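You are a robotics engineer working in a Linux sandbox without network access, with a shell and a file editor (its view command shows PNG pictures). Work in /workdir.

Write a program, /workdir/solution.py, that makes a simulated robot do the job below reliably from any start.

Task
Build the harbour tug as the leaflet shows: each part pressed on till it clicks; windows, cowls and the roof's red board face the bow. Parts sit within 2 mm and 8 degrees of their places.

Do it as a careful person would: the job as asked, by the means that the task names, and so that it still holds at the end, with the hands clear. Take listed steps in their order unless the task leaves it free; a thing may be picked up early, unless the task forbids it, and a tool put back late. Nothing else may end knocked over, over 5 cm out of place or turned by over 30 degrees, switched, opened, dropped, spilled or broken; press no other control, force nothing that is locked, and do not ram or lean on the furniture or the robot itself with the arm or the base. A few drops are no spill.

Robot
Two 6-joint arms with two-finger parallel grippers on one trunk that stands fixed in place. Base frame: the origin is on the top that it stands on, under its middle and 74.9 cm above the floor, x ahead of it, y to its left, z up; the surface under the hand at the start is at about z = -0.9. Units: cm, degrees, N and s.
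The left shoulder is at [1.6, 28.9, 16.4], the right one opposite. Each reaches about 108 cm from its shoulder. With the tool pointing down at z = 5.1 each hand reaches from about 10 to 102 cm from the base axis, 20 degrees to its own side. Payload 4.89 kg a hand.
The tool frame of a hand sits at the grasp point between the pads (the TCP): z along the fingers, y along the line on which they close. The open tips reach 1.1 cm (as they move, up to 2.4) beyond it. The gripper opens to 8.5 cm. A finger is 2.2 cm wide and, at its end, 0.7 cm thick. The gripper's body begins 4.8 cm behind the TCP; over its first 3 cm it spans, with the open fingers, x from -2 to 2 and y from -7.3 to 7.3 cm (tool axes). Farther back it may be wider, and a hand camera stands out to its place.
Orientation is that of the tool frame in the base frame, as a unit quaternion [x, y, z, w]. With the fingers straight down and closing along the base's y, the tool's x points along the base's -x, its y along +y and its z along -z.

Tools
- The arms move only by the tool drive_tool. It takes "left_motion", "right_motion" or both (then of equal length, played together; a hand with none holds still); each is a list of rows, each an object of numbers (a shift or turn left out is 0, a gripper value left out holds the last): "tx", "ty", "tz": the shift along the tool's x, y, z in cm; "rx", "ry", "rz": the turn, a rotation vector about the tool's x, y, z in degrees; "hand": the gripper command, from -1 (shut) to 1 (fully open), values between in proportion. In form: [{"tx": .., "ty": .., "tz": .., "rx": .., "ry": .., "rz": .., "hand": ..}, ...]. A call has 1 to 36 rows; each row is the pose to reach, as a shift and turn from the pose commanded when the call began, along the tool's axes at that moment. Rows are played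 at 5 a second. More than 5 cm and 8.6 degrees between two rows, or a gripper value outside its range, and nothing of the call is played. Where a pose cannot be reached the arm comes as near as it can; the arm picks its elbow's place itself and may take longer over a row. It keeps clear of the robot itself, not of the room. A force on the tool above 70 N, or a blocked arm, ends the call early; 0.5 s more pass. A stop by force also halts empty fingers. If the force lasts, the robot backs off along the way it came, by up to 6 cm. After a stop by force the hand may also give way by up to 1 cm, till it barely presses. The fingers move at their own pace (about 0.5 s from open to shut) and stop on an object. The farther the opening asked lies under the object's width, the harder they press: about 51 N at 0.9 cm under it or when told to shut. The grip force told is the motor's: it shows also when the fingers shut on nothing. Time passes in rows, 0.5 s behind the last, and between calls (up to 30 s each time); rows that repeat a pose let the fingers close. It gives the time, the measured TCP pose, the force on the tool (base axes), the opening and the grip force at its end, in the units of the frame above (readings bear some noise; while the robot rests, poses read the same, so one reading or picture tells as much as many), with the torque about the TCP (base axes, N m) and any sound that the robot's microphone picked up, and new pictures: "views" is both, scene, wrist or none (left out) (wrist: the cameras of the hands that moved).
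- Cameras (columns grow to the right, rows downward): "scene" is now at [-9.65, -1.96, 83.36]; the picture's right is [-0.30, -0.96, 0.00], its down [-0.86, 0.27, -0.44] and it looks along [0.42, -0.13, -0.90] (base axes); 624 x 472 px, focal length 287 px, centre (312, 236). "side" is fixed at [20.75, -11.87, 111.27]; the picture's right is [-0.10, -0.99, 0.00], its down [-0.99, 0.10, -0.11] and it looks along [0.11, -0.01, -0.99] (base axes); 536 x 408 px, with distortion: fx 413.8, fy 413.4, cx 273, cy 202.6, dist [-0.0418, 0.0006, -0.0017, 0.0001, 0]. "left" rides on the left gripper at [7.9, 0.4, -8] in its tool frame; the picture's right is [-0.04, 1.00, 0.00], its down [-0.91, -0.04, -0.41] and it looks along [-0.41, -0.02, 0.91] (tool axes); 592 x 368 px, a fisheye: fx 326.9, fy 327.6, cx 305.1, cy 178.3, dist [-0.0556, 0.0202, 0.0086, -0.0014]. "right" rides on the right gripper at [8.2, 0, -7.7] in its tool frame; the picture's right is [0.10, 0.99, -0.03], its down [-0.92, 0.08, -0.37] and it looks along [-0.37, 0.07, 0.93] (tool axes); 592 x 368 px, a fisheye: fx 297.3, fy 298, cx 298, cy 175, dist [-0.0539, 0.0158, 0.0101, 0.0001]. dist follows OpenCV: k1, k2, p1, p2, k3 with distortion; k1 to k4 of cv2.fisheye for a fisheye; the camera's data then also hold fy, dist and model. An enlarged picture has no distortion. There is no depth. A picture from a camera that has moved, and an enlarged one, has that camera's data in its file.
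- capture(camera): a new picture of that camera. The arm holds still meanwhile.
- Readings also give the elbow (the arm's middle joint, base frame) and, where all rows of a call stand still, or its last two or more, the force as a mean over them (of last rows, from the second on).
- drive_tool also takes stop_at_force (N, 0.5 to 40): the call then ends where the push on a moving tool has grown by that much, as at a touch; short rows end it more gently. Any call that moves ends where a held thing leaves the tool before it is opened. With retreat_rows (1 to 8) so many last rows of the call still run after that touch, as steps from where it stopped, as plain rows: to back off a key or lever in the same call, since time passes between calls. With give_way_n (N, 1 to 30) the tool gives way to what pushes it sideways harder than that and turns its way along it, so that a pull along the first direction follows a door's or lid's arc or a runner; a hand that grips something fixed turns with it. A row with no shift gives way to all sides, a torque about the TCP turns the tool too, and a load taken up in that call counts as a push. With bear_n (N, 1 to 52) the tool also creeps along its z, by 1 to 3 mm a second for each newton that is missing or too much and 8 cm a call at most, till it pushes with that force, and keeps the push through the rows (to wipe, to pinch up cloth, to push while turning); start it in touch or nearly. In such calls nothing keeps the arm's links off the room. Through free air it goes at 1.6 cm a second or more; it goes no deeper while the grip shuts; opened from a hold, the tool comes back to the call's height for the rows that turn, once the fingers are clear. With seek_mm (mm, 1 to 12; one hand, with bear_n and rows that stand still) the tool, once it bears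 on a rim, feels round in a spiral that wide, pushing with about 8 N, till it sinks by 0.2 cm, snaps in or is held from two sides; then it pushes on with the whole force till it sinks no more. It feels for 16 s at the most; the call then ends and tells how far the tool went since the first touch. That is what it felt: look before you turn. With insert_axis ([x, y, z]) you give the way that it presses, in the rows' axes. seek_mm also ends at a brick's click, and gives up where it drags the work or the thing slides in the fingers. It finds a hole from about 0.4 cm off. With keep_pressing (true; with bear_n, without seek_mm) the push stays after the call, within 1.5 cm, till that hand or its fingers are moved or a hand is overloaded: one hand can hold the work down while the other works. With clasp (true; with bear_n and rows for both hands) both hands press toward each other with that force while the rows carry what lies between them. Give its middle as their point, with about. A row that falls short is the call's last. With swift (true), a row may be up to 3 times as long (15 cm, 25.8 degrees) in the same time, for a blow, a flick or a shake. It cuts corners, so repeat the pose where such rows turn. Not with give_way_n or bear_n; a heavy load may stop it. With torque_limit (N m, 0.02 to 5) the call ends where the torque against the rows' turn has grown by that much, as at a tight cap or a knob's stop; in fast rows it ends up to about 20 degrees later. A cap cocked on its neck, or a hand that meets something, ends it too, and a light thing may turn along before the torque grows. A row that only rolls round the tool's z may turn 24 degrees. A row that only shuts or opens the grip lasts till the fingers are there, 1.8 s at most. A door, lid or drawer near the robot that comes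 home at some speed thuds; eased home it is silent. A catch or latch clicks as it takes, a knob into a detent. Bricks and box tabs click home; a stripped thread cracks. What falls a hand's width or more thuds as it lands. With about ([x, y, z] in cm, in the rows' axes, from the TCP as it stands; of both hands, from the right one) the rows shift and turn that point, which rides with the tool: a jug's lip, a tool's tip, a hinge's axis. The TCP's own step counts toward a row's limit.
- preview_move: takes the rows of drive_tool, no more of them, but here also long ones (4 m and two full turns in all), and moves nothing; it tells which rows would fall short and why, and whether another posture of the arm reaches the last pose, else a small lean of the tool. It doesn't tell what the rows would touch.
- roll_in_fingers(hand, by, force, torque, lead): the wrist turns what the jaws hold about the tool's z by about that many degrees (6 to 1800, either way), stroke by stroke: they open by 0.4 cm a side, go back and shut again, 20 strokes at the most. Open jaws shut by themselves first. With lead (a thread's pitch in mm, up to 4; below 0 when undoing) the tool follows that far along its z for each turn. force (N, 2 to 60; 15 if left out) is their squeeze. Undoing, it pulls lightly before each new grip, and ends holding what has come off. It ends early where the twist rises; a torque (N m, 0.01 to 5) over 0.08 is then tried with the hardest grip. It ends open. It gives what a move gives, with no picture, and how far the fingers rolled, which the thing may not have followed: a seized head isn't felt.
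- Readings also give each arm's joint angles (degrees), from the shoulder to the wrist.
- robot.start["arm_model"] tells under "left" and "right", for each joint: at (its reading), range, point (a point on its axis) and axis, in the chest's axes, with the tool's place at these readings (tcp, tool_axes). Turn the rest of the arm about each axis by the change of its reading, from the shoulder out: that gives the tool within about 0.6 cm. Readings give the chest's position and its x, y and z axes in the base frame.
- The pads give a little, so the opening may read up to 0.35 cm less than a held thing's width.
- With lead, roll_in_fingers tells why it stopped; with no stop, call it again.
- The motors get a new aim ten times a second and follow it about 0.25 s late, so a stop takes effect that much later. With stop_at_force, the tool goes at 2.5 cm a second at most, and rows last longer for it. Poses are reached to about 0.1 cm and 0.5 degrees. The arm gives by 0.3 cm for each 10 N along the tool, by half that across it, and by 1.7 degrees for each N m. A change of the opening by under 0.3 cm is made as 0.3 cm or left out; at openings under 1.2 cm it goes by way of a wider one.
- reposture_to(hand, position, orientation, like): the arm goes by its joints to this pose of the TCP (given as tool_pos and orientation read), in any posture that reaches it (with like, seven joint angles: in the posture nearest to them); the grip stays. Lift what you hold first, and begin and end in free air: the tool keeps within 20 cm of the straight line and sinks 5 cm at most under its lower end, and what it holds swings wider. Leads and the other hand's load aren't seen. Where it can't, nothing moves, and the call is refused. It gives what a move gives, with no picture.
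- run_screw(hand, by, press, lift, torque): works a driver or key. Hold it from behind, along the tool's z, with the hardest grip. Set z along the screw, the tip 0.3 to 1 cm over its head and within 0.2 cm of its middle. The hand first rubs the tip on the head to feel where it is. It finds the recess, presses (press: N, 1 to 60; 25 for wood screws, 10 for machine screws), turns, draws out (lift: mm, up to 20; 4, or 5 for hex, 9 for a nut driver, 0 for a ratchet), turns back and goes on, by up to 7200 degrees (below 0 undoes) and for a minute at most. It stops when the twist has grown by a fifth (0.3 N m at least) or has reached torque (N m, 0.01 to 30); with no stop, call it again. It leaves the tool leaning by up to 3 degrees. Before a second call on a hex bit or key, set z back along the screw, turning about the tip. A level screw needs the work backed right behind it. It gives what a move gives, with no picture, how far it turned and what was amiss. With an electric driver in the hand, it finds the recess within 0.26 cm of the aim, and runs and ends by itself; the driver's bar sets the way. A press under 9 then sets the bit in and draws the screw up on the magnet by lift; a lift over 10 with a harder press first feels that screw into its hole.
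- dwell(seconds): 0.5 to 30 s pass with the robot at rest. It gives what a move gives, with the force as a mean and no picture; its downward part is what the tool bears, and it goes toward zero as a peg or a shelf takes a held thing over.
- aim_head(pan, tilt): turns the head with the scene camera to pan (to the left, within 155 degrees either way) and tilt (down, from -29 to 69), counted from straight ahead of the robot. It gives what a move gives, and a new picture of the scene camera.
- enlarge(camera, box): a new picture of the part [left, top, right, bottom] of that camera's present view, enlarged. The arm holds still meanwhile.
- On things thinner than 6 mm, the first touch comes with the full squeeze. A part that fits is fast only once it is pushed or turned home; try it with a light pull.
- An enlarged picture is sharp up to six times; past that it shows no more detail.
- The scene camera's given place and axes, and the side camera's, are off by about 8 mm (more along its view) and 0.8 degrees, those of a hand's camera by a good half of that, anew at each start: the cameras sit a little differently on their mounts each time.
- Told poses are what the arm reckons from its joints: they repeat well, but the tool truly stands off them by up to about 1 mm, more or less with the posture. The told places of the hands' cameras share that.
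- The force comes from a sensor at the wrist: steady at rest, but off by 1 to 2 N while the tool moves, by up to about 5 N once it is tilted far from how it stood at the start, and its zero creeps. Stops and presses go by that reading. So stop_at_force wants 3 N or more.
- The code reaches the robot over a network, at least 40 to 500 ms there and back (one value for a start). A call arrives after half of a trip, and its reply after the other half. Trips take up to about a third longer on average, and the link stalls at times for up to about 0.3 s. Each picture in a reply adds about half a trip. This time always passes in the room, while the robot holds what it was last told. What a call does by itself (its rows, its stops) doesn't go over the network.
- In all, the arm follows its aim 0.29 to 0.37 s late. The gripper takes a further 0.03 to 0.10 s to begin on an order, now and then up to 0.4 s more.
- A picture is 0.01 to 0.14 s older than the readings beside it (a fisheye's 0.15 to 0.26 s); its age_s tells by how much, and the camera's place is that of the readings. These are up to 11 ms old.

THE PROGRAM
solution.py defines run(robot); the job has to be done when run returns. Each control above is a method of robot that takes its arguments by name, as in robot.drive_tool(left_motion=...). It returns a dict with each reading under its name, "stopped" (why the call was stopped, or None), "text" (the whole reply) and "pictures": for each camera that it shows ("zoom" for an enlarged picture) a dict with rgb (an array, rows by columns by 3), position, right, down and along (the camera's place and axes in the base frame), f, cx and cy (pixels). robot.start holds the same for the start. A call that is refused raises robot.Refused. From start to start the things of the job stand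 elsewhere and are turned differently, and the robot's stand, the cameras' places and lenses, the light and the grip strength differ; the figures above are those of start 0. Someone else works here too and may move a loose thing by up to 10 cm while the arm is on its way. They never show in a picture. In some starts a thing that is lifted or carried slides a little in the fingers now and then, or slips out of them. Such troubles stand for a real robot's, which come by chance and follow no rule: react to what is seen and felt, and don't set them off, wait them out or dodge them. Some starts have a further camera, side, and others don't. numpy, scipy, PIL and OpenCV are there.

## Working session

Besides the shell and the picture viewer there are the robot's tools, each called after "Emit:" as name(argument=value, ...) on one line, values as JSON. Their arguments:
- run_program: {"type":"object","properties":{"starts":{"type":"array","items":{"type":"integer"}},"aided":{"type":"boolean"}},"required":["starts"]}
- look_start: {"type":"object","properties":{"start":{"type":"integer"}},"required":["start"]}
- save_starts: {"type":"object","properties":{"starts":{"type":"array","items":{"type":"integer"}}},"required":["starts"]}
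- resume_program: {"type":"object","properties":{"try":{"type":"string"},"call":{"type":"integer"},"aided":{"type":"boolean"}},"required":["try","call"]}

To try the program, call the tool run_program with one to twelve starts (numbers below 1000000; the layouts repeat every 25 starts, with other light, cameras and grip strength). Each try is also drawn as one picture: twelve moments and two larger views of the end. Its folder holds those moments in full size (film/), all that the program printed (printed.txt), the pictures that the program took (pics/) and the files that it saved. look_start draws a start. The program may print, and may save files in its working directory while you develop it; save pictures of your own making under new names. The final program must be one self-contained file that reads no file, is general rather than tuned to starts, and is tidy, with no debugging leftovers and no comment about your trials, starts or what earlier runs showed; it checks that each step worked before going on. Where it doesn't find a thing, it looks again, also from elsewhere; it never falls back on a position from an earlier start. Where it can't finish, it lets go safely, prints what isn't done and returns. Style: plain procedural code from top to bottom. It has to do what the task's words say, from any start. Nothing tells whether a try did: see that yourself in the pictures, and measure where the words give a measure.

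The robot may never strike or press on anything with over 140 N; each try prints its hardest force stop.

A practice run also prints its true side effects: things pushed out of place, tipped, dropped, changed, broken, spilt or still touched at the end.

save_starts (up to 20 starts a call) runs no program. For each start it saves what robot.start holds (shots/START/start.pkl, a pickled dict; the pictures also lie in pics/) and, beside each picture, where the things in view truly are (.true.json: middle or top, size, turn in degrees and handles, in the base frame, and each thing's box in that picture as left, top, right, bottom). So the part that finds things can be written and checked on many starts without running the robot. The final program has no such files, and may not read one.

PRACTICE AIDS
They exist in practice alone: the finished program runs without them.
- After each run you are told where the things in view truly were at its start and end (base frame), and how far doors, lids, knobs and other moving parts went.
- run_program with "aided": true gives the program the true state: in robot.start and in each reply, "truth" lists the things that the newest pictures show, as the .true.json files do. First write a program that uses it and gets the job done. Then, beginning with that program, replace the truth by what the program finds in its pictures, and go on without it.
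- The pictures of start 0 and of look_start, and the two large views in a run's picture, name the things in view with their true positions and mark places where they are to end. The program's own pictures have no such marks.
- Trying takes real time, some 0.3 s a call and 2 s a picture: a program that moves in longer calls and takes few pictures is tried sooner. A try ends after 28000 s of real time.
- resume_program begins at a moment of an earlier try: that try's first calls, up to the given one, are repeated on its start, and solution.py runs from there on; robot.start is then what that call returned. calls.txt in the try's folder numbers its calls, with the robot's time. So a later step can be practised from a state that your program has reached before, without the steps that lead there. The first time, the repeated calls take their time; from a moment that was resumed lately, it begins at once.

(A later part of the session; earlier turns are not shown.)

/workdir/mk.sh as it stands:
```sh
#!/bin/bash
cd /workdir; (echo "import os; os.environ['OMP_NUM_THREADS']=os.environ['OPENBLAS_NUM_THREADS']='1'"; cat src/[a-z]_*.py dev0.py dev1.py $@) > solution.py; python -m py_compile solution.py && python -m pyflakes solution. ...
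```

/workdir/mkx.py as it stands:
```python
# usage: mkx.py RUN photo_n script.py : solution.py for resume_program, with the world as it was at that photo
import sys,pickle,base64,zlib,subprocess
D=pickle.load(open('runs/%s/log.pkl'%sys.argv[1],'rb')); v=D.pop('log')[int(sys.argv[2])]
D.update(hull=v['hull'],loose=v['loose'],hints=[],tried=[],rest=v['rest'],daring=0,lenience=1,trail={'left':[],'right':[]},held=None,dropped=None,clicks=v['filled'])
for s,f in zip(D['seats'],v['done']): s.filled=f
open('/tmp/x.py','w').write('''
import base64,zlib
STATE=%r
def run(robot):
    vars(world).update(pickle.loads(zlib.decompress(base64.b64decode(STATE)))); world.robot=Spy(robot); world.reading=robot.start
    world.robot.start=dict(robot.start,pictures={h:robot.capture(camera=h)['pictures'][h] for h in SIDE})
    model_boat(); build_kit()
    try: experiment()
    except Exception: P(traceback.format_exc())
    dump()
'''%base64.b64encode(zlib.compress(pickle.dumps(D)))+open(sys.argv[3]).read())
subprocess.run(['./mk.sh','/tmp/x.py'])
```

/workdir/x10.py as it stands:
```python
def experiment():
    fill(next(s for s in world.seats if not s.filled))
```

```bash
cd /workdir && cat src/n_work.py
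```

```text
# ---------------------------------------------------------------- handling the parts

ON_PEG, DRAG = .38, 4
DARING = (0, .6, 1.2, 1.7)
PRESS_FORCES = (15, 20, 25, 30, 35, 41, 51)
PRESS_ASIDE = {'deckhouse': -1.18, 'cowl': -.9}
PROBES = np.array(list(product(np.linspace(-.5, .5, 41), np.linspace(-.35, .35, 29), [0])))


def approach(hand, goal, slow):
    """Moves straight to a pose, the last stretch slowly, and tells whether nothing was touched on the way."""
    way = tool(hand)[:3, 3] - goal[:3, 3]
    near = shift(min(slow, norm(way)) * unit(way)) @ goal
    return drive(hand, [*line(tool(hand), near, .45), *line(near, goal, .12), goal], stop_at_force=4)


def bear_down(hand, newtons, anchor):
    """Pushes straight down with a force. Under load the arm gives outward; this keeps the tool over an anchor pose."""
    outward = unit((anchor[:3, 3] - (BASE_X, SIDE[hand] * BASE_Y, 0)) * (1, 1, 0))
    give = .0052 * spot(turn(Z, SIDE[hand] * 16), outward)
    for _ in range(3):
        back = .7 * (anchor - tool(hand))[:3, 3] * (1, 1, 0) - give * (newtons - force(hand)[2])
        drive(hand, shift(np.outer((.5, 1, 1), back)) @ tool(hand), bear_n=float(np.clip(newtons, 1, 52)),
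              insert_axis=(-tool(hand)[2, :3]).tolist())
        if force(hand)[2] > .85 * newtons - 1.5:
            break


def sight_boat(view, cover):
    """The hull's pose as a close picture shows it, and the support for it."""
    return fit_edges(world.peg_model, world.hull, [view], (.12, .12, .04, 1e-4, 1e-4, .003), (.35, .13),
                     hand_cover(view) + cover + [(world.body_model, world.hull)])


def loose_part(kind, T):
    return Record(kind=kind, pose=T, middle=spot(T, world.kit[kind].middle), belief=1, merit=0, checked=False)


def let_go(slant=1):
    """Opens the fingers a little, unless they are empty, and draws back. The part is then loose where it was held."""
    held, T = world.held, tool(world.held.hand)
    part = loose_part(held.kind, T @ held.pose)
    world.held = None
    world.loose.append(part)
    if opening(held.hand) > EMPTY:
        drive(held.hand, [T], min(max(held.width, opening(held.hand)), opening(held.hand) + .2) + RELEASE_PLAY)
    slide(held.hand, backed(T, slant, held.depth), .6)
    return part


def take_hold(part, plan):
    """Takes a last look at a part from just above, and grasps it. Gives the tool's pose there, and that from which it came."""
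    hand, model = plan.hand, world.kit[part.kind]
    height = plan.depth if plan.slant else HOVER
    use(hand)
    travel(hand, joints_for(hand, backed(plan.source @ plan.grasp, plan.slant, height)), plan.width + plan.play)
    view = photograph(hand, part.middle, model.radius + 1)
    seen, support = fit_edges(model, part.pose, [view], (.15, .15, .04, .01, .01, .03), (.4, .2, .12),
                              hand_cover(view) + boat_cover() + box_cover(PLATES))
    if 0 < support < .42 or apart(spot(seen, model.middle), part.middle) > .6:
        raise Trouble(f'the {part.kind} is no longer where it was')
    goal = seen @ inv(part.pose) @ plan.source @ plan.grasp
    has_touched = not approach(hand, goal, .8)
    if not is_at(hand, goal, .27):
        slide(hand, backed(goal, plan.slant, height))
        raise NoHold(f'something is in the way of grasping the {part.kind}')
    if has_touched:
        slide(hand, shift(.1 * Z) @ tool(hand))
    drive(hand, [tool(hand)] * 2, 0)
    off = (inv(tool(hand)) @ goal)[:3, 3] * (1, 0, 1)
    world.held = Record(hand=hand, kind=part.kind, pose=shift(off) @ inv(plan.grasp), width=plan.width,
                        depth=plan.depth, taken_at=goal)
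    forget(part)
    if not EMPTY < opening(hand) < plan.width + .9:
        let_go(plan.slant)
        raise NoHold(f'the fingers did not close on the {part.kind}')
    return goal, backed(goal, plan.slant, height)


def pick_up(part, plan, is_seated=False):
    """Grasps a part and lifts it; off its seat, only with a light pull."""
    hand = plan.hand
    world.tried += [(hand, plan.source @ plan.grasp), (hand, plan.target @ plan.grasp)]
    goal, above = take_hold(part, plan)
    if is_seated and not any(slide(hand, shift(Z) @ goal, .08, stop_at_force=3) for _ in range(2)):
        slide(hand, goal, .1)
        let_go()
        raise Fast(f'the {part.kind} holds on its peg')
    if not slide(hand, above, .6):
        raise Trouble(f'the {part.kind} could not be lifted')


def carry_to(places):
    """Takes the held part to just above that one of the places where it can best be let go, and gives that place."""
    held = world.held
    grasp = Record(pose=inv(held.pose), width=held.width, depth=held.depth)
    costs = stance_costs(held.hand, held.kind, shift(.15 * Z) @ places, grasp, RELEASE_PLAY, [0, 1], obstacles())
    if not np.isfinite(costs.min()):
        raise NoWay(f'the {held.kind} cannot be set down there as it is held')
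    place = places[costs.argmin()]
    travel(held.hand, joints_for(held.hand, shift(HOVER * Z) @ place @ grasp.pose))
    return place


def lay_down(place):
    """Lowers the held part until something touches, and lets it go."""
    hand, goal = world.held.hand, place @ inv(world.held.pose)
    travel(hand, joints_for(hand, shift(HOVER * Z) @ goal))
    corners = carry(place, world.kit[world.held.kind].corners)
    drop = (corners[:, 2] - floor_height(corners)).min()
    approach(hand, shift(-(drop + .2) * Z) @ goal, 1.2)
    slide(hand, shift(.08 * Z) @ tool(hand))
    let_go()


def check_grip(view):
    """Corrects where the held part is believed to sit between the fingers."""
    held, model = world.held, world.kit[world.held.kind]
    own = Record(**{**vars(view), 'pose': inv(view.tool) @ view.pose})
    fingers = box_cover(finger_boxes(view.opening, view.opening))
    kept, support = fit_edges(model, held.pose, [own], (.05, .02, .05, .01, .02, .01), (.2, .1), fingers)
    slid, slid_support = fit_edges(model, held.pose, [own], (.4, .02, .4, .01, .15, .01), (.9, .5, .2, .1), fingers)
    if abs(opening(held.hand) + .1 - held.width) > .25 or max(support, slid_support) < .4:
        raise Trouble(f'the {held.kind} does not sit well between the fingers')
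    if slid_support > max(support + .15, .55):
        held.pose = slid
    else:
        middle = spot(held.pose, model.middle)
        across = unit(np.cross(Y, middle - own.pose[:3, 3]))
        held.pose = shift(across * (across @ (spot(kept, model.middle) - middle))) @ held.pose


def aim_at(seat, home):
    """Takes the held part over its seat, looks at both, and gives the pose in which the part is home."""
    hand, radius, has_tracked = world.held.hand, max(world.kit[seat.kind].radius + 3, 7), False
    travel(hand, joints_for(hand, shift(HOVER * Z) @ home @ inv(world.held.pose)))
    for _ in range(4):
        view = photograph(hand, home[:3, 3] + (HOVER / 2 + .5) * Z, radius)
        check_grip(view)
        if is_at(hand, shift(HOVER * Z) @ home @ inv(world.held.pose), .6):
            hull, support = sight_boat(view, [])
            seen = hull @ inv(world.hull) @ home
            is_near = norm((seen - home)[:3, 3]) < .3
            if support > .45 and is_near or has_tracked:
                return seen if support > .6 and is_near else home
            track_hull(hand)
            has_tracked = True
        home = carry_to(seat_poses(seat))
    raise Trouble(f'the {seat.kind} keeps sliding between the fingers')


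def touch_down(hand, goal, start):
    """Lowers the held part from a height over its goal till it bears, and gives the tool's place there."""
    over = [shift(height * Z) @ goal for height in np.arange(PEG + .35, start + .01, .45)[::-1]]
    lift = shift(max(over[0][2, 3] - tool(hand)[2, 3], 0) * Z) @ tool(hand)
    if drive(hand, [lift, lift, *over, over[-1]], stop_at_force=8):
        unloaded = force(hand)[2]
        if not drive(hand, shift(np.outer(np.arange(PEG + .35, -.4, -.1), Z)) @ goal, stop_at_force=4):
            bear_down(hand, unloaded + 5, tool(hand))
        place = tool(hand)[:3, 3]
        if force(hand)[2] > unloaded + 2.5:
            bear_down(hand, unloaded + 1.5, tool(hand))
        if place[2] > goal[2, 3] - .3:
            return place
    slide(hand, shift(HOVER * Z) @ goal, .6)
    raise Trouble(f'the peg for the {world.held.kind} is not where it seemed to be')


def next_probe(offsets, misses):
    """The offset that most likely finds the peg, given the misses so far. A lower miss was on the peg's chamfer."""
    odds = 1 / (1 + np.square(PROBES / (.2, .14, 1)).sum(1)) ** 3
    top = np.median(misses[:, 2].tolist() + [PEG + .06])
    for miss in misses:
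        near = np.exp(-(apart(offsets, miss) / .11) ** 4)
        odds *= 1.02 - near if miss[2] > top - .06 else .04 + np.exp(-np.square(apart(offsets, miss) / .05 - 2))
    return offsets[((cdist(offsets, offsets) < .06) @ odds).argmax()]


def set_on_peg(home):
    """Lowers the held part onto its peg. Where it lands on top of the peg, it is lifted and tried a little to the side."""
    hand, goal, tries = world.held.hand, home @ inv(world.held.pose), np.zeros((0, 3))
    closing = unit(goal[:3, 1] * (1, 1, 0))
    offsets = PROBES @ np.array([np.cross(closing, Z), closing, Z])
    while len(tries) < 22:
        place = touch_down(hand, shift(next_probe(offsets, tries)) @ goal, PEG + .35 if len(tries) else HOVER)
        tries = np.vstack([tries, place - goal[:3, 3]])
        lowest = tries[tries[:, 2].argmin()]
        if lowest[2] < max(ON_PEG, min(tries[:, 2].max() - .28, PEG)):
            if lowest[2] < tries[-1, 2]:
                touch_down(hand, shift(lowest * (1, 1, 0)) @ goal, PEG + .35)
            return
    slide(hand, shift(HOVER * Z) @ goal, .6)
    raise Trouble(f'the {world.held.kind} did not go on its peg')


def hover_to_press(seat, first_hand, part):
    """Brings the shut finger tips over the part on a seat. Gives the hand, and its pose when they touch the part at home."""
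    model, aside = world.kit[seat.kind], PRESS_ASIDE.get(seat.kind, 0) * world.scale * X
    top = aside + model.skin[np.abs(model.skin - aside)[:, :2].max(1) < 1, 2].max() * Z
    step = 180 if seat.kind in PRESS_ASIDE else 90 if KIT[seat.kind][2] else 30
    T = world.hull @ seat.pose @ shift(top + tip_reach(0) * Z) @ turn(Z, np.arange(0, 360, step)) @ DOWN
    load, fixed, stances = hand_boxes(0, 0), np.concatenate([obstacles(part), world.hull @ seat.pose @ part_boxes(seat.kind)]), []
    for hand in SIDE:
        gaps = np.min([clearance(hand, joints_for(hand, shift(up * Z) @ T), load, fixed, .4) for up in (.4, 2.5, HOVER)], 0)
        costs = np.abs(joints_for(hand, T) - joints(hand)).max(1) / 100 - 10 * gaps + 2 * (hand != first_hand)
        stances += [(cost, hand, U) for cost, U in zip(costs[gaps > .1], T[gaps > .1])]
    if not stances:
        raise NoWay(f'the {seat.kind} cannot be reached from above')
    _, hand, T = min(stances, key=lambda stance: stance[0])
    use(hand)
    travel(hand, joints_for(hand, shift(3 * Z) @ T), 0)
    return hand, T


def push_till_click(hand, limit):
    """Pushes down harder and harder, up to a limit, till a click is heard. Gives the last force."""
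    anchor, clicks = tool(hand), world.clicks
    for newtons in PRESS_FORCES:
        bear_down(hand, newtons, anchor)
        if world.clicks > clicks or newtons >= limit:
            break
    bear_down(hand, 4, anchor)
    return newtons


def press_home(seat, hand, limit, part=None):
    """Feels whether a part stands on its peg and, if so, presses on it. Gives its height over the seat after that."""
    model = world.kit[seat.kind]
    for has_tracked in (False, True):
        hand, T = hover_to_press(seat, hand, part)
        standing = shift(.15 * Z) @ world.hull @ seat.pose
        view = photograph(hand, spot(standing, model.middle), model.radius + 3)
        hull, support = sight_boat(view, [] if seat.filled else [(model, standing)])
        moved = (hull @ inv(world.hull) @ standing - standing)[:3, 3] * (1, 1, 0)
        if support > .5 and norm(moved) < .15 or has_tracked:
            break
        track_hull(hand)
    if not approach(hand, shift(-.45 * Z) @ T, 1.4):
        bear_down(hand, 4, tool(hand))
        if tool(hand)[2, 3] - T[2, 3] < ON_PEG + .08:
            seat.newtons = push_till_click(hand, limit)
    height = tool(hand)[2, 3] - T[2, 3]
    slide(hand, shift(HOVER * Z) @ T)
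    return height


def push_in_grip(seat, limit):
    """Grasps a fitted part and pushes it down."""
    part, clicks, seat.filled = loose_part(seat.kind, world.hull @ seat.pose), world.clicks, False
    world.loose.append(part)
    try:
        plan = plan_hold(part)
        take_hold(part, plan)
        if world.clicks == clicks:
            push_till_click(plan.hand, limit)
        part = let_go()
    finally:
        forget(part)
        seat.filled = True


def push_again(seat, hand, limit):
    """Pushes on a fitted part itself, since a push through the parts on top of it seldom makes it click."""
    try:
        seat.filled = bool(abs(press_home(seat, hand, limit)) < .35)
    except NoWay:
        push_in_grip(seat, limit)
    model_boat()


def clicks_owed():
    """How many more clicks it takes for all the fitted parts to be fast."""
    return world.pops + sum(seat.filled for seat in world.seats) - world.clicks


def mend(latest, hand):
    """After a fitted part was heard to come loose, pushes on one part after the other till it clicks.

    A push on the latest part can lever loose those under it, so they come first. Each gets about the force that it
    took before; if that does not do, all the force. A part that is gone from its seat has to be fitted anew.
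    """
    stack, clicks = [latest], world.clicks
    while stack[0].base:
        stack.insert(0, stack[0].base)
    others = [seat for seat in world.seats if seat.filled and all(seat is not other for other in stack)]
    for extra, seat in product((5, 50), stack + sorted(others, key=lambda seat: norm(seat.pose - latest.pose))):
        try:
            push_again(seat, hand, seat.newtons + extra)
        except Trouble as trouble:
            print(f'Going on: {trouble}.')
        if world.clicks > clicks or not seat.filled:
            return
    world.missing_clicks += clicks_owed()
    world.clicks += clicks_owed()


def recover():
    """After a mishap, looks for what was dropped, or lays down what is still held."""
    held, dropped, world.dropped = world.held, world.dropped, None
    if dropped:
        T, world.hints = tool(dropped.hand), []
        slide(dropped.hand, shift(2 * Z) @ T)
        scan(T[:3, 3] * (1, 1, 0))
    if not held:
        return
    model, source = world.kit[held.kind], held.taken_at @ held.pose
    base = np.r_[spot(source, model.middle)[:2], carry(source, model.corners)[:, 2].min() - 1]
    places = [shift(point) @ turn(Z, yaw) @ shift(-base) @ source
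              for point in free_spots(held.kind, base, None) for yaw in range(0, 360, 30)]
    lay_down(carry_to(np.array(places)))


def freedom(points, stances, fixed):
    """For each point, the share of the stances in which the half-open hands can get there."""
    T = np.concatenate(shift(points)[:, None] @ stances)
    gaps = np.array([clearance(hand, joints_for(hand, T), hand_boxes(3, 3), fixed, .2) for hand in SIDE])
    return (gaps > 0).reshape(2, len(points), -1).mean((0, 2))


def plan_drag(part):
    """How the shut finger tips can take a part to a freer place nearby: from behind it, or flat on top of it."""
    skin, fixed = carry(part.pose, world.kit[part.kind].skin), obstacles(part)
    low, top = np.r_[part.middle[:2], skin[:, 2].min() + .3], skin[apart(skin, part.middle) < 1.2, 2].max()
    veers, leans, rolls = np.transpose(list(product(range(0, 360, 30), (0, 20, 35, 50, 62), range(0, 360, 45))))
    stances = turn(Z, veers) @ turn(Y, leans) @ turn(Z, rolls) @ DOWN
    stances = stances @ shift(np.sign(stances[:, 2, :3].round(2)) * (PAD_HALF, .78, 0) - tip_reach(0) * Z)
    bearings = turn(Z, np.arange(0, 360, 20))[:, :3, 0]
    gains = sum(np.sqrt(freedom(low + length * bearings, stances, fixed)) for length in (DRAG, 2 * DRAG)) / 2
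    gains -= np.sqrt(freedom(low[None], stances, fixed))
    for length in (DRAG / 2, DRAG):
        gains *= box_gaps(shift(length * bearings + .3 * Z) @ part.pose, part_boxes(part.kind), fixed, .1) > -.1
    choices = product(np.flatnonzero(gains > 0), range(len(stances)), (0, 2, 3, 4))
    i, j, steps = np.array([(i, j, steps) for i, j, steps in choices if steps or not leans[j]], int).reshape(-1, 3).T
    run_ups, on_top = .7 * steps[:, None] * bearings[i], steps[:, None] == 0
    rears = low + ((skin - low) @ bearings.T).min(0)[i, None] * bearings[i]
    T, ways = shift(np.where(on_top, (*low[:2], top), rears - run_ups)) @ stances[j], run_ups + DRAG * bearings[i]
    merit = 20 * gains[i] - .2 * steps - leans[j] / 60 - on_top[:, 0] + .5 * RANDOM.random(len(T))
    for world.daring, hand in product(DARING, nearer_first(part.middle)):
        k = np.arange(len(T))
        for share, height in product((0, .5, 1), (0, 2)):
            q = joints_for(hand, shift(share * ways[k] + (height + .5 * on_top[k]) * Z) @ T[k])
            k = k[clearance(hand, q, hand_boxes(0, 0), fixed if share else obstacles(), .2) > .05]
            if not len(k):
                break
        else:
            best = k[merit[k].argmax()]
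            return Record(hand=hand, start=T[best], way=ways[best], on_top=on_top[best, 0])
    world.daring = 0
    return None


def drag_clear(part):
    """Draws a part away from what it lies against, and tells whether that was possible."""
    plan = world.drags < 7 and plan_drag(part)
    if not plan:
        return False
    hand, above = plan.hand, shift(2 * Z) @ plan.start
    world.drags += 1
    use(hand)
    travel(hand, joints_for(hand, above), 0)
    pressing = dict(bear_n=float(max(force(hand)[2] + 4, 1)), insert_axis=(-above[2, :3]).tolist()) if plan.on_top else {}
    approach(hand, shift(-.5 * plan.on_top * Z) @ plan.start, 1.4)
    slide(hand, shift(plan.way) @ tool(hand), .25, stop_at_force=12, **pressing)
    slide(hand, shift((above[2, 3] - tool(hand)[2, 3]) * Z - .5 * unit(plan.way)) @ tool(hand))
    forget(part)
    world.loose.append(loose_part(part.kind, shift(.8 * DRAG * unit(plan.way)) @ part.pose))
    return True


def plan_in_need(part, seat):
    """A way to lay a part down elsewhere, with no weaker a bite and no nearer to the robot's body than it has to be."""
    for least_bite, world.daring, askew in product((FIRM_BITE, WEAK_BITE), DARING, (False, True)):
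        plan = plan_detour(part, seat, least_bite, askew)
        if plan:
            return plan
    world.daring = 0
    return None


def relay(part, seat):
    """Lays a part down in a better place and way. One that cannot be grasped well is drawn clear instead.

    Failing that, a poorer grasp has to do, or the arm beside the part makes room for the other one.
    """
    near, plan = nearer_hand(part.middle), plan_detour(part, seat, FIRM_BITE, False)
    if plan and plan.cost > DEAD_END / 2:
        plan = min(plan, plan_detour(part, seat, WEAK_BITE, False) or plan, key=lambda plan: plan.cost)
    if not plan and drag_clear(part):
        return
    plan = plan or plan_in_need(part, seat)
    is_cramped = not plan
    if is_cramped:
        park(near, part.middle)
        plan = plan_in_need(part, seat)
    if plan:
        pick_up(part, plan)
        lay_down(plan.target)
    if is_cramped:
        park(near)
    if not plan:
        world.dead_ends += 1
        raise (Trouble if world.dead_ends < 3 else GiveUp)(f'there is no way to grasp the {seat.kind}')


def fill(seat):
    """Fits a part to a seat. One that cannot be taken there in one grasp is first laid down in a better way."""
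    presses, misses, clicks, is_in_doubt = 0, 0, world.clicks, False
    world.tried, world.drags, world.dead_ends = [], 0, 0
    for _ in range(24):
        try:
            recover()
            world.daring = 0
            if is_in_doubt:
                scan(spot(world.hull, seat.pose[:3, 3]))
            part, is_in_doubt = locate(seat), False
            hand, is_seated = nearer_hand(part.middle), is_on_seat(part, seat)
            if misses > 1 and not is_seated and drag_clear(part):
                misses = 0
                continue
            if presses > 1 or not is_seated:
                plan, presses = plan_fitting(part, seat), 0
                if not plan:
                    relay(part, seat)
                    continue
                pick_up(part, plan, is_seated)
                clicks = world.clicks
                set_on_peg(aim_at(seat, plan.target))
                part, hand = let_go(), plan.hand
            presses += 1
            height = press_home(seat, hand, 0 if world.clicks > clicks else PRESS_FORCES[-1], part)
            if abs(height) > .35 or world.clicks <= clicks:
                raise Trouble(f'the {seat.kind} has not clicked home')
            forget(part)
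            seat.filled = True
            model_boat()
            return hand
        except Fast:
            world.clicks = max(world.clicks, clicks + 1)
        except Trouble as trouble:
            print(f'Trying again: {trouble}.')
            misses, is_in_doubt = misses + isinstance(trouble, NoHold), world.held is not None
    raise GiveUp(f'the {seat.kind} could not be fitted')


# ---------------------------------------------------------------- the job

def persist(step, *arguments):
    """Takes a step, and again if it goes wrong."""
    for _ in range(2):
        try:
            return step(*arguments)
        except Trouble as trouble:
            print(f'Trying again: {trouble}.')
    return step(*arguments)


def start_up(robot):
    """Finds the hull, from it the bench, and the true places of the cameras. Till then, the arms keep well away from all."""
    vars(world).update(robot=robot, reading=robot.start, rest={}, trail={hand: [] for hand in SIDE}, daring=0, lenience=1,
                       held=None, dropped=None, loose=[], hints=[], seats=[], clicks=0, pops=0, missing_clicks=0,
                       grey={}, tints=dict(TINTS), scale=.98, hull=shift((32, 0, 4)) @ turn(Z, -90))
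    world.mount = {hand: inv(tool(hand)) @ camera_pose(robot.start['pictures'][hand]) for hand in SIDE}
    world.mount_error = {hand: np.eye(4) for hand in SIDE}
    world.room = {'bench': shift((30, 0, 4)) @ bench_boxes(12), 'clutter': box([(0, -70, -2)], [(70, 70, 9)]),
                  'leaflet': leaflet_boxes(np.array([49., 40, 0]), np.array([49., -42, 0]))}
    model_boat()
    draw_back()
    world.hull = persist(find_hull, 'left')
    place_bench()
    for hand in SIDE:
        persist(park, hand)
    persist(calibrate)
    place_bench()
    build_kit()
    world.seats = list_seats()


def place_bench():
    """Lays out the room around the hull, with ample space for the things that are not yet mapped."""
    bench = world.bench = shift(world.hull[:3, 3]) @ turn(Z, np.degrees(np.arctan(world.hull[1, 1] / world.hull[0, 1])))
    world.room.update(bench=bench @ bench_boxes(0), clutter=bench @ box([(-30, 42, -5)], [(40, 80, 4)]),
                      leaflet=bench @ leaflet_boxes(np.array([20., 28, -5]), np.array([20., -29, -5])))


def build():
    """Fills the seats in the leaflet's order, and sees to it after each that all the parts are still fast."""
    for _ in range(2 * len(world.seats)):
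        seat = next((seat for seat in world.seats if not seat.filled), None)
        if not seat:
            return
        hand = fill(seat)
        for _ in range(6):
            if clicks_owed() > 0:
                mend(seat, hand)
    raise GiveUp('the parts keep coming off')


def run(robot):
    """Builds the tug, and ends with both hands empty and clear of it."""
    try:
        start_up(robot)
        persist(survey, 0)
        build()
        if world.missing_clicks + clicks_owed() > 0:
            print('Not finished: all parts are on, but one that came loose has not clicked home again.')
        else:
            print('The tug is built.')
    except (GiveUp, Trouble, robot.Refused) as reason:
        missing = [seat.kind for seat in world.seats if not seat.filled]
        print(f'Not finished: {reason}. Not fitted: {", ".join(missing) or "all parts"}.')
    for step in [recover], [use, 'left'], [use, 'right']:
        try:
            persist(*step)
        except (Trouble, robot.Refused) as reason:
            print(f'The hands could not be cleared: {reason}.')
```

```bash
cd /workdir && export OMP_NUM_THREADS=1 && python mkx.py 055_start196 154 x10.py && cat /tmp/a1.txt | wc -l
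```

```text
8
```

Emit:
resume_program(try="055_start196", call=776)

```text
start 196: the program ran to its end; ended at 1787 s after 27 calls; force stops 0; side effects: the hand isn't clear of tug mast; picture: runs/056_start196/film.png
truly, at the start (base frame, cm): deckhouse middle [45.7, 4.9, 1.4], turned 81.0 degrees; towing winch middle [27.2, 32.1, 1.3], turned 67.0 degrees; engine hatch middle [48.2, -8.8, 0.7], turned -18.0 degrees; lifeboat middle [67.3, 34.0, 0.1], turned 130.0 degrees; anchor windlass middle [46.1, -24.1, 0.7], turned 53.0 degrees; wheelhouse middle [18.9, -7.8, 0.6], turned -1.0 degrees; wheelhouse roof middle [47.8, -39.1, 0.3], turned -67.0 degrees; signal mast middle [35.7, 41.9, 0.3], turned -12.0 degrees; roof beacon middle [43.8, -14.9, 0.5], turned 123.0 degrees; smokestack middle [43.7, 17.8, 1.2], turned -152.0 degrees; smokestack crown middle [31.0, 53.6, -0.4], turned -118.0 degrees; bollard middle [49.4, 52.6, -0.3], turned -16.0 degrees; bollard middle [18.4, 40.7, -0.3], turned 166.0 degrees; bollard middle [36.0, -21.4, 0.5], turned -60.0 degrees; life raft middle [19.6, 26.4, -0.3], turned 70.0 degrees; life raft middle [19.7, -23.7, -0.3], turned 87.0 degrees
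truly, at the end (base frame, cm): deckhouse middle [30.7, 4.0, 5.3], turned -91.0 degrees; towing winch middle [30.9, 13.5, 5.2], turned 89.0 degrees; engine hatch middle [31.0, 17.7, 4.6], turned 89.0 degrees; lifeboat middle [31.0, 17.7, 6.0], turned 88.0 degrees; anchor windlass middle [30.5, -5.6, 4.9], turned 88.0 degrees; wheelhouse middle [30.6, -0.3, 7.9], turned -91.0 degrees; wheelhouse roof middle [30.6, -0.3, 9.7], turned -92.0 degrees; signal mast middle [30.6, 1.1, 13.8], turned -92.0 degrees; roof beacon middle [30.5, -1.7, 11.0], turned -28.0 degrees; smokestack middle [30.7, 5.1, 8.5], turned -44.0 degrees; smokestack crown middle [30.7, 5.1, 10.7], turned 60.0 degrees; bollard middle [29.4, 21.4, 4.8], turned -178.0 degrees; bollard middle [32.9, 21.3, 4.8], turned 95.0 degrees; bollard middle [30.4, -9.0, 4.8], turned 2.0 degrees; life raft middle [35.0, 8.0, 4.8], turned 89.0 degrees; life raft middle [26.6, 8.2, 4.8], turned -92.0 degrees
```

```bash
cd /workdir && head -40 runs/056_start196/out.txt; cat /tmp/a1.txt; cat cnt.py
```

```text
=====SEAT 19 beacon call 0 cpu 3
 #1 1732.5 travel<look<inspect r 2 [43.8, -13.8, 11.51] F [0.6, 0.3, 0.5] w 8.52
photo 0 look<inspect<locate right [ 43.86 -14.86   0.46] [ 44.11 -22.4   16.94] [ 15.   2. 125. 130.  80. -75.] cpu 3
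 #3 1735.7 travel<look<inspect r 10 [42.86, -6.69, 7.98] F [-0.6, 0.7, 0.3] w 8.52
photo 1 look<inspect<locate right [ 43.86 -14.86   0.46] [47.82 -8.04 16.76] [ 39.  27.  97.  97. 113. -78.] cpu 4
INSPECT beacon [ 43.86 -14.86   0.46] -> [('beacon', array([ 43.87, -14.91,   0.46]), np.float64(0.85), 0.65)]
PLAN fit beacon [ 43.87 -14.91   0.46] up [-0.71 -0.71  0.  ] r 0/89 c3.1 play 1.2 slant 0.0 w 1.32 from [ 43.45 -15.19   2.41] to [31.88 -3.01 11.45]
 #5 1741.3 travel<take_hold<pick_up r 15 [43.4, -15.22, 6.93] F [-0.1, 0.8, 0.4] w 2.52
photo 2 take_hold<pick_up<fill right [ 43.87 -14.91   0.46] [ 37.2  -19.56  13.71] [ 19.   8. 126. 135.  90. -14.] cpu 5
   fit take_hold part sup 0.91 d [-0.02  0.03  0.03] r [-0.   0.2 -0.2]
 #7 1745.8 approach<take_hold<pick_up r 17 [43.46, -15.2, 2.47] F [-0.3, 0.2, 0.6] w 2.52
 #8 1747.3 take_hold<pick_up<fill r 2 [43.46, -15.2, 2.47] F [0.1, 0.1, 0.6] w 1.28
 #9 1749.9 slide<pick_up<fill r 9 [43.4, -15.15, 6.93] F [0.4, 0.0, 0.0] w 1.28
 #10 1755.4 travel<aim_at<fill r 23 [31.93, -2.99, 15.96] F [3.6, 1.4, 0.7] w 1.28
photo 3 aim_at<fill<experiment right [30.47 -1.66 12.63] [36.65 -7.89 23.5 ] [ 11.  28. 108.  46.  35.   0.] cpu 5
   fit check_grip part sup 0.73 d [ 0.03 -0.01  0.01] r [0.  1.2 0.1]
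   fit check_grip part sup 0.76 d [ 0.13 -0.01 -0.09] r [ 0.   2.4 -0. ]
   fit sight_boat boat sup 0.69 d [0.05 0.02 0.07] r [ 0.   0.  -0.1]
GOAL [31.97 -3.02 11.49]
 #12 1758.8 touch_down<set_on_peg<fill r 11 [31.94, -3.04, 12.42] F [3.8, 1.8, 1.0] w 1.28
 #13 1761.8 touch_down<set_on_peg<fill r 14 [31.96, -3.03, 11.65] F [3.8, 1.4, 2.5] w 1.28 stopped in row 12 (right hand): FORCE
 #14 1763.3 bear_down<touch_down<set_on_peg r 3 [31.96, -3.04, 11.64] F [4.0, 1.3, 5.8] w 1.28
 #15 1764.7 bear_down<touch_down<set_on_peg r 3 [31.96, -3.04, 11.66] F [3.8, 1.3, 2.3] w 1.28
TOUCH 0.15 [-0.01 -0.02] [31.97 -3.02]
 #16 1765.9 let_go<fill<experiment r 1 [32.02, -3.0, 11.64] F [3.5, 1.3, 1.1] w 1.92
 #17 1767.7 slide<let_go<fill r 5 [33.31, -4.34, 11.65] F [3.6, 1.5, 0.9] w 1.92
 #18 1774.9 travel<hover_to_press<press_home r 31 [30.47, -1.65, 17.4] F [0.5, 0.5, 0.4] w 0.0
PRESSGOAL [30.46 -1.66 14.43]
photo 4 press_home<fill<experiment right [30.47 -1.66 11.09] [30.53 -9.21 24.2 ] [ 42.  -0. 116. 116.  90. -46.] cpu 6
   fit sight_boat boat sup 0.69 d [ 0.1  -0.    0.02] r [ 0.  -0.  -0.1]
 #20 1779.0 approach<press_home<fill r 18 [30.41, -1.64, 14.58] F [0.7, 0.7, 1.5] w 0.0 stopped in row 16 (right hand): FORCE
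 #21 1780.4 bear_down<press_home<fill r 3 [30.44, -1.63, 14.57] F [0.3, 0.2, 5.6] w 0.0
 #22 1781.9 bear_down<push_till_click<press_home r 3 [30.47, -1.66, 14.53] F [0.3, 0.3, 14.3] w 0.0
 #23 1783.3 bear_down<push_till_click<press_home r 3 [30.4, -1.68, 14.45] F [-0.6, -2.1, 17.7] w 0.0 heard: snap
 #24 1784.7 bear_down<push_till_click<press_home r 3 [30.41, -1.66, 14.47] F [-0.6, -0.7, 5.9] w 0.0
 #25 1786.7 slide<press_home<fill r 6 [30.47, -1.65, 18.74] F [0.8, 0.6, -0.2] w 0.0
ok  055_start196 0.944 0 bollard up0 | r4/3 b0.48 c1.1 up0 | FIT r56/30 b0.42 c1.4 8s
ok  055_start196 0.944 0 bollard up-1 | l37/56 b0.50 c3.3 up0 | FIT l4/82 b0.48 c2.3 10s
ok  055_start196 0.944 1 bollard up0 | FIT l55/30 b0.42 c2.1 0s
ok  055_start196 0.944 1 bollard up-1 | l37/56 b0.50 c4.5 up0 | FIT r55/30 b0.47 c2.4 12s
ok  055_start196 0.944 2 bollard up0 | FIT l48/37 b0.43 c1.4 0s
ok  055_start196 0.944 2 bollard up-1 | r36/56 b0.51 c3.4 up0 | FIT r3/82 b0.48 c2.4 5s
ok  055_start196 0.944 3 life raft up0 | FIT l44/45 b0.53 c0.4 1s
ok  055_start196 0.944 3 life raft up0 | r1/0 b0.71 c-0.5 up0 | FIT r52/37 b0.50 c0.3 7s
ok  055_start196 0.944 3 life raft up0 | r7/7 b0.86 c0.0 up0 | FIT r52/37 b0.53 c1.4 13s
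ok  055_start196 0.944 3 life raft up0 | l8/7 b0.81 c-0.4 up0 | FIT l37/52 b0.57 c1.2 8s
ok  055_start196 0.944 4 life raft up0 | FIT r44/44 b0.49 c0.3 0s
ok  055_start196 0.944 4 life raft up0 | FIT r37/52 b0.52 c0.3 0s
ok  055_start196 0.944 4 life raft up0 | FIT l37/52 b0.47 c1.1 0s
ok  055_start196 0.944 4 life raft up0 | FIT l51/37 b0.49 c1.0 0s
ok  055_start196 0.944 5 windlass up-0 | l43/59 b0.61 c-0.5 up1 | FIT l22/22 b0.93 c-1.1 12s
ok  055_start196 0.944 5 windlass up-0 | l36/67 b0.55 c-1.7 up1 | FIT l0/0 b1.10 c-2.4 12s
ok  055_start196 0.944 5 windlass up-1 | r45/45 b1.07 c2.4 up0 | FIT r29/59 b0.51 c1.9 10s
ok  055_start196 0.944 5 windlass up0 | FIT r29/59 b0.49 c2.7 0s
ok  055_start196 0.944 5 windlass up0 | l29/30 b0.83 c6.6 up0 | FIT l37/52 b0.36 c3.2 6s
ok  055_start196 0.944 6 hatch up-1 | r53/37 b0.86 c1.5 up0 | FIT r54/37 b0.56 c1.3 5s
ok  055_start196 0.944 6 hatch up-1 | r4/60 b0.96 c30.1 up0 | r0/0 b1.10 c0.3 up0 | FIT l54/37 b0.62 c1.6 23s
ok  055_start196 0.944 6 hatch up-1 | r50/15 b0.68 c0.2 up0 | FIT r53/37 b0.56 c0.8 3s
ok  055_start196 0.944 6 hatch up0 | FIT r60/30 b0.59 c1.0 0s
ok  055_start196 0.944 6 hatch up0 | r0/0 b1.01 c-0.9 up0 | FIT l60/30 b0.59 c0.6 4s
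ok  055_start196 0.944 6 hatch up0 | r59/30 b0.69 c-1.7 up1 | FIT r0/0 b0.46 c-1.7 6s
ok  055_start196 0.944 6 hatch up0 | r38/52 b0.72 c-2.1 up1 | FIT r0/0 b0.50 c-2.2 6s
ok  055_start196 0.944 7 winch up-0 | FIT r41/60 b0.77 c0.1 0s
ok  055_start196 0.944 7 winch up-0 | r3/3 b1.10 c-1.7 up-0 | FIT r41/60 b0.77 c0.3 4s
ok  055_start196 0.944 7 winch up-1 | r37/41 b1.05 c0.1 up-0 | FIT r41/60 b0.92 c1.1 5s
ok  055_start196 0.944 7 winch up0 | FIT l37/52 b0.30 c3.3 1s
ok  055_start196 0.944 7 winch up0 | FIT r37/52 b0.30 c3.4 1s
ok  055_start196 0.944 8 lifeboat up0 | FIT l54/22 b0.55 c3.6 0s
ok  055_start196 0.944 8 lifeboat up0 | FIT l26/52 b0.55 c3.8 0s
BAD 055_start196 0.944 8 lifeboat up-1 | l15/15 b0.50 c32.1 up-1 | l7/7 b0.52 c31.5 up-1 | l7/7 b0.52 c31.3 up-1 | l7/7 b0.52 c31.6 up-1 | l14/14 b0.50 c31.6 up-1 | r7/7 b0.52 c31.7 up-1 84s
ok  055_start196 0.944 8 lifeboat up-1 | r58/27 b0.37 c9.3 up0 | FIT r56/22 b0.55 c4.2 5s
ok  055_start196 0.944 9 deckhouse up-1 | r8/8 b1.03 c31.3 up-1 | r59/30 b1.07 c3.3 up0 | FIT r44/44 b0.99 c-0.8 5s
ok  055_start196 0.944 9 deckhouse up0 | r1/0 b1.01 c1.0 up0 | FIT r45/44 b0.99 c-0.8 3s
ok  055_start196 0.944 9 deckhouse up0 | r28/59 b1.04 c0.1 up1 | FIT r13/15 b1.02 c-2.0 3s
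ok  055_start196 0.944 10 cowl up0 | FIT l59/29 b0.50 c1.3 0s
ok  055_start196 0.944 10 cowl up-0 | FIT r61/30 b0.30 c3.8 0s
ok  055_start196 0.944 11 cowl up0 | r1/0 b0.65 c3.0 up0 | l59/30 b0.53 c-1.0 up1 | FIT l1/0 b1.10 c-2.2 8s
ok  055_start196 0.944 11 cowl up-0 | r29/29 b0.62 c4.0 up-0 | FIT r30/60 b0.31 c3.9 4s
ok  055_start196 0.944 12 red light up0 | FIT l6/82 b0.48 c2.4 0s
ok  055_start196 0.944 12 red light up-1 | r36/53 b0.49 c4.4 up0 | FIT r52/37 b0.36 c2.5 5s
ok  055_start196 0.944 13 green light up0 | FIT r44/44 b0.32 c3.5 1s
ok  055_start196 0.944 13 green light up-1 | r29/60 b0.50 c5.8 up0 | FIT r50/37 b0.36 c2.6 10s
ok  055_start196 0.944 14 wheelhouse up-1 | r60/30 b1.08 c-0.5 up0 | FIT r52/37 b1.03 c-0.4 4s
ok  055_start196 0.944 14 wheelhouse up0 | FIT r45/44 b1.01 c-1.0 0s
ok  055_start196 0.944 14 wheelhouse up0 | FIT r52/37 b0.69 c0.9 0s
ok  055_start196 0.944 14 wheelhouse up0 | r52/37 b1.05 c0.9 up0 | FIT r52/37 b1.03 c-1.0 4s
ok  055_start196 0.944 14 wheelhouse up0 | r1/0 b1.09 c-2.7 up0 | FIT r52/37 b1.03 c-1.0 6s
ok  055_start196 0.944 15 smokestack up0 | FIT l43/45 b0.83 c0.6 0s
ok  055_start196 0.944 15 smokestack up-1 | r44/45 b1.02 c0.5 up0 | FIT r60/30 b0.83 c0.4 6s
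ok  055_start196 0.944 16 roof up-1 | l0/0 b0.86 c30.8 up-1 | r60/30 b0.76 c2.3 up0 | FIT r29/59 b0.56 c1.3 23s
ok  055_start196 0.944 16 roof up0 | FIT r52/37 b0.60 c1.9 0s
ok  055_start196 0.944 16 roof up0 | FIT r45/45 b0.59 c0.5 0s
ok  055_start196 0.944 16 roof up0 | r30/30 b0.99 c4.3 up0 | FIT r37/52 b0.61 c0.3 3s
ok  055_start196 0.944 16 roof up0 | FIT r44/44 b0.53 c1.1 0s
ok  055_start196 0.944 17 crown up-1 | l52/37 b0.53 c2.0 up0 | FIT l38/52 b0.50 c0.9 16s
ok  055_start196 0.944 17 crown up0 | FIT r13/82 b0.48 c3.0 0s
ok  055_start196 0.944 18 mast up-0 | FIT l62/30 b0.51 c1.6 0s
ok  055_start196 0.944 18 mast up-0 | FIT l56/37 b0.49 c1.2 0s
ok  055_start196 0.944 18 mast up0 | FIT l18/59 b0.50 c1.4 0s
ok  055_start196 0.944 18 mast up0 | FIT l56/22 b0.55 c1.1 0s
ok  055_start196 0.944 19 beacon up0 | FIT l0/89 b0.50 c3.7 0s
ok  055_start196 0.944 19 beacon up-1 | l37/52 b0.50 c3.6 up0 | FIT l0/89 b0.50 c2.9 4s
ok  043_start172 0.951 0 bollard up0 | FIT l55/29 b0.42 c1.4 1s
ok  043_start172 0.951 0 bollard up-1 | r36/56 b0.50 c2.7 up0 | FIT r41/44 b0.44 c1.5 5s
ok  043_start172 0.951 1 bollard up0 | FIT l33/52 b0.45 c2.2 0s
ok  043_start172 0.951 1 bollard up-1 | l44/48 b0.50 c2.6 up0 | FIT l32/52 b0.45 c2.3 4s
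ok  043_start172 0.951 2 bollard up0 | r4/3 b0.48 c0.5 up0 | FIT l56/30 b0.42 c1.7 6s
ok  043_start172 0.951 2 bollard up-1 | l44/48 b0.50 c2.0 up0 | FIT l49/37 b0.41 c1.8 5s
ok  043_start172 0.951 3 life raft up0 | r1/0 b0.72 c-0.7 up0 | FIT l45/44 b0.56 c0.4 7s
ok  043_start172 0.951 3 life raft up0 | FIT r29/59 b0.52 c1.1 0s
ok  043_start172 0.951 3 life raft up0 | FIT r29/59 b0.41 c3.7 0s
ok  043_start172 0.951 3 life raft up0 | FIT l59/29 b0.55 c0.9 0s
ok  043_start172 0.951 4 life raft up0 | FIT l53/37 b0.50 c0.4 0s
ok  043_start172 0.951 4 life raft up0 | l1/0 b0.70 c-1.3 up0 | FIT l52/37 b0.50 c0.3 6s
ok  043_start172 0.951 4 life raft up0 | FIT l60/29 b0.53 c1.0 0s
ok  043_start172 0.951 4 life raft up0 | FIT l30/60 b0.37 c4.8 4s
ok  043_start172 0.951 5 windlass up-0 | l14/14 b0.82 c29.3 up-0 | l43/59 b0.61 c-1.3 up1 | FIT l8/7 b1.09 c-2.0 42s
ok  043_start172 0.951 5 windlass up-0 | l32/60 b0.29 c9.7 up0 | FIT l29/60 b0.51 c2.0 25s
ok  043_start172 0.951 5 windlass up-1 | r29/60 b1.07 c4.9 up0 | FIT l28/60 b0.54 c2.6 10s
ok  043_start172 0.951 5 windlass up0 | r7/7 b0.95 c0.5 up0 | FIT r28/60 b0.54 c2.2 8s
ok  043_start172 0.951 5 windlass up0 | FIT l31/60 b0.49 c2.0 0s
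ok  043_start172 0.951 6 hatch up-1 | l51/37 b0.87 c1.4 up0 | FIT l36/52 b0.55 c0.9 3s
ok  043_start172 0.951 6 hatch up-1 | l5/60 b0.99 c0.8 up0 | FIT l45/44 b0.52 c0.9 5s
ok  043_start172 0.951 6 hatch up-1 | r13/52 b0.83 c1.9 up0 | FIT l52/37 b0.59 c1.4 3s
ok  043_start172 0.951 6 hatch up0 | FIT l45/45 b0.56 c1.0 0s
ok  043_start172 0.951 6 hatch up0 | r23/22 b0.98 c0.5 up0 | FIT r60/30 b0.61 c0.6 3s
ok  043_start172 0.951 6 hatch up0 | r45/45 b0.89 c3.1 up0 | FIT r53/37 b0.62 c0.6 9s
ok  043_start172 0.951 6 hatch up0 | l52/37 b0.74 c-1.4 up1 | FIT l0/0 b0.46 c-1.4 5s
ok  043_start172 0.951 7 winch up-0 | FIT l55/45 b0.91 c-0.2 0s
ok  043_start172 0.951 7 winch up-0 | r27/26 b1.09 c-0.3 up-0 | FIT r56/45 b0.91 c-0.2 3s
ok  043_start172 0.951 7 winch up-1 | r30/48 b1.09 c0.1 up-0 | FIT r41/60 b0.92 c0.9 6s
ok  043_start172 0.951 7 winch up0 | FIT l60/30 b0.53 c0.1 0s
ok  043_start172 0.951 7 winch up0 | r0/0 b0.92 c0.4 up0 | FIT r59/30 b0.53 c0.1 4s
ok  043_start172 0.951 8 lifeboat up0 | FIT l47/29 b0.55 c3.5 0s
ok  043_start172 0.951 8 lifeboat up0 | FIT r54/22 b0.47 c3.6 0s
ok  043_start172 0.951 8 lifeboat up-1 | l66/19 b0.49 c5.4 up0 | FIT l48/29 b0.55 c3.6 2s
ok  043_start172 0.951 8 lifeboat up-1 | l50/34 b0.34 c9.5 up0 | FIT l24/52 b0.55 c3.5 10s
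ok  043_start172 0.951 9 deckhouse up-1 | r29/60 b1.06 c2.9 up0 | FIT r44/45 b1.00 c-0.9 2s
ok  043_start172 0.951 9 deckhouse up0 | FIT r43/45 b1.00 c-0.9 0s
ok  043_start172 0.951 9 deckhouse up0 | FIT r60/29 b0.89 c2.1 0s
ok  043_start172 0.951 10 cowl up0 | l0/0 b0.68 c-0.6 up0 | FIT l59/30 b0.50 c1.5 4s
ok  043_start172 0.951 10 cowl up-0 | FIT l60/29 b0.30 c3.6 0s
ok  043_start172 0.951 11 cowl up0 | l44/45 b0.52 c-0.9 up1 | FIT l0/0 b1.10 c-2.5 5s
ok  043_start172 0.951 11 cowl up-0 | l37/52 b0.50 c0.5 up1 | FIT l14/14 b1.09 c-2.0 4s
ok  043_start172 0.951 12 red light up0 | r0/0 b0.50 c1.0 up0 | FIT r1/90 b0.50 c2.6 6s
ok  043_start172 0.951 12 red light up-1 | r60/30 b0.45 c3.5 up0 | FIT r0/90 b0.50 c2.1 9s
ok  043_start172 0.951 13 green light up0 | FIT l45/44 b0.32 c3.3 1s
ok  043_start172 0.951 13 green light up-1 | l52/38 b0.45 c4.5 up0 | FIT l58/29 b0.39 c1.9 9s
ok  043_start172 0.951 14 wheelhouse up-1 | r44/45 b1.05 c-1.2 up0 | FIT r38/52 b0.96 c-1.0 3s
ok  043_start172 0.951 14 wheelhouse up0 | FIT l45/45 b1.00 c-1.0 0s
ok  043_start172 0.951 14 wheelhouse up0 | FIT r39/52 b0.61 c1.9 0s
ok  043_start172 0.951 14 wheelhouse up0 | l0/0 b1.10 c0.5 up0 | FIT l44/45 b0.55 c0.7 4s
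ok  043_start172 0.951 14 wheelhouse up0 | FIT r52/37 b1.03 c0.0 0s
ok  043_start172 0.951 15 smokestack up0 | FIT l59/30 b0.83 c-0.6 0s
ok  043_start172 0.951 15 smokestack up-1 | r37/52 b1.00 c0.0 up0 | FIT l50/37 b0.90 c-0.0 7s
ok  043_start172 0.951 16 roof up-1 | r44/45 b0.68 c4.1 up0 | FIT r22/67 b0.52 c2.4 3s
ok  043_start172 0.951 16 roof up0 | l29/60 b0.65 c-0.8 up1 | FIT l0/0 b0.46 c-1.5 5s
ok  043_start172 0.951 16 roof up0 | l15/15 b1.06 c-0.1 up0 | FIT l59/29 b0.58 c0.3 4s
ok  043_start172 0.951 16 roof up0 | FIT r45/45 b0.60 c0.3 0s
ok  043_start172 0.951 16 roof up0 | FIT l44/45 b0.46 c1.2 0s
ok  043_start172 0.951 17 crown up-1 | r53/37 b0.56 c2.0 up0 | FIT r30/60 b0.51 c0.9 10s
ok  043_start172 0.951 17 crown up0 | FIT l37/52 b0.51 c0.9 1s
ok  043_start172 0.951 18 mast up-0 | r18/19 b0.63 c1.1 up-0 | FIT r55/37 b0.49 c1.4 3s
ok  043_start172 0.951 18 mast up-0 | l49/49 b0.63 c5.6 up-0 | FIT l40/52 b0.29 c4.1 6s
ok  043_start172 0.951 18 mast up0 | FIT l25/52 b0.55 c0.9 0s
ok  043_start172 0.951 18 mast up0 | FIT l47/30 b0.55 c0.5 0s
ok  043_start172 0.951 19 beacon up0 | FIT r7/82 b0.29 c5.5 3s
ok  043_start172 0.951 19 beacon up-1 | l37/52 b0.45 c3.5 up0 | FIT r0/90 b0.50 c3.4 7s
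import sys,glob
for d in sorted(glob.glob('runs/%s_*'%sys.argv[1])):
    t=' '.join(l.split('heard')[1] for l in open(d+'/out.txt') if 'heard' in l)
    print(d,'snap',t.count('snap'),'pop',t.count('pop'),'thud',t.count('thud'))
```

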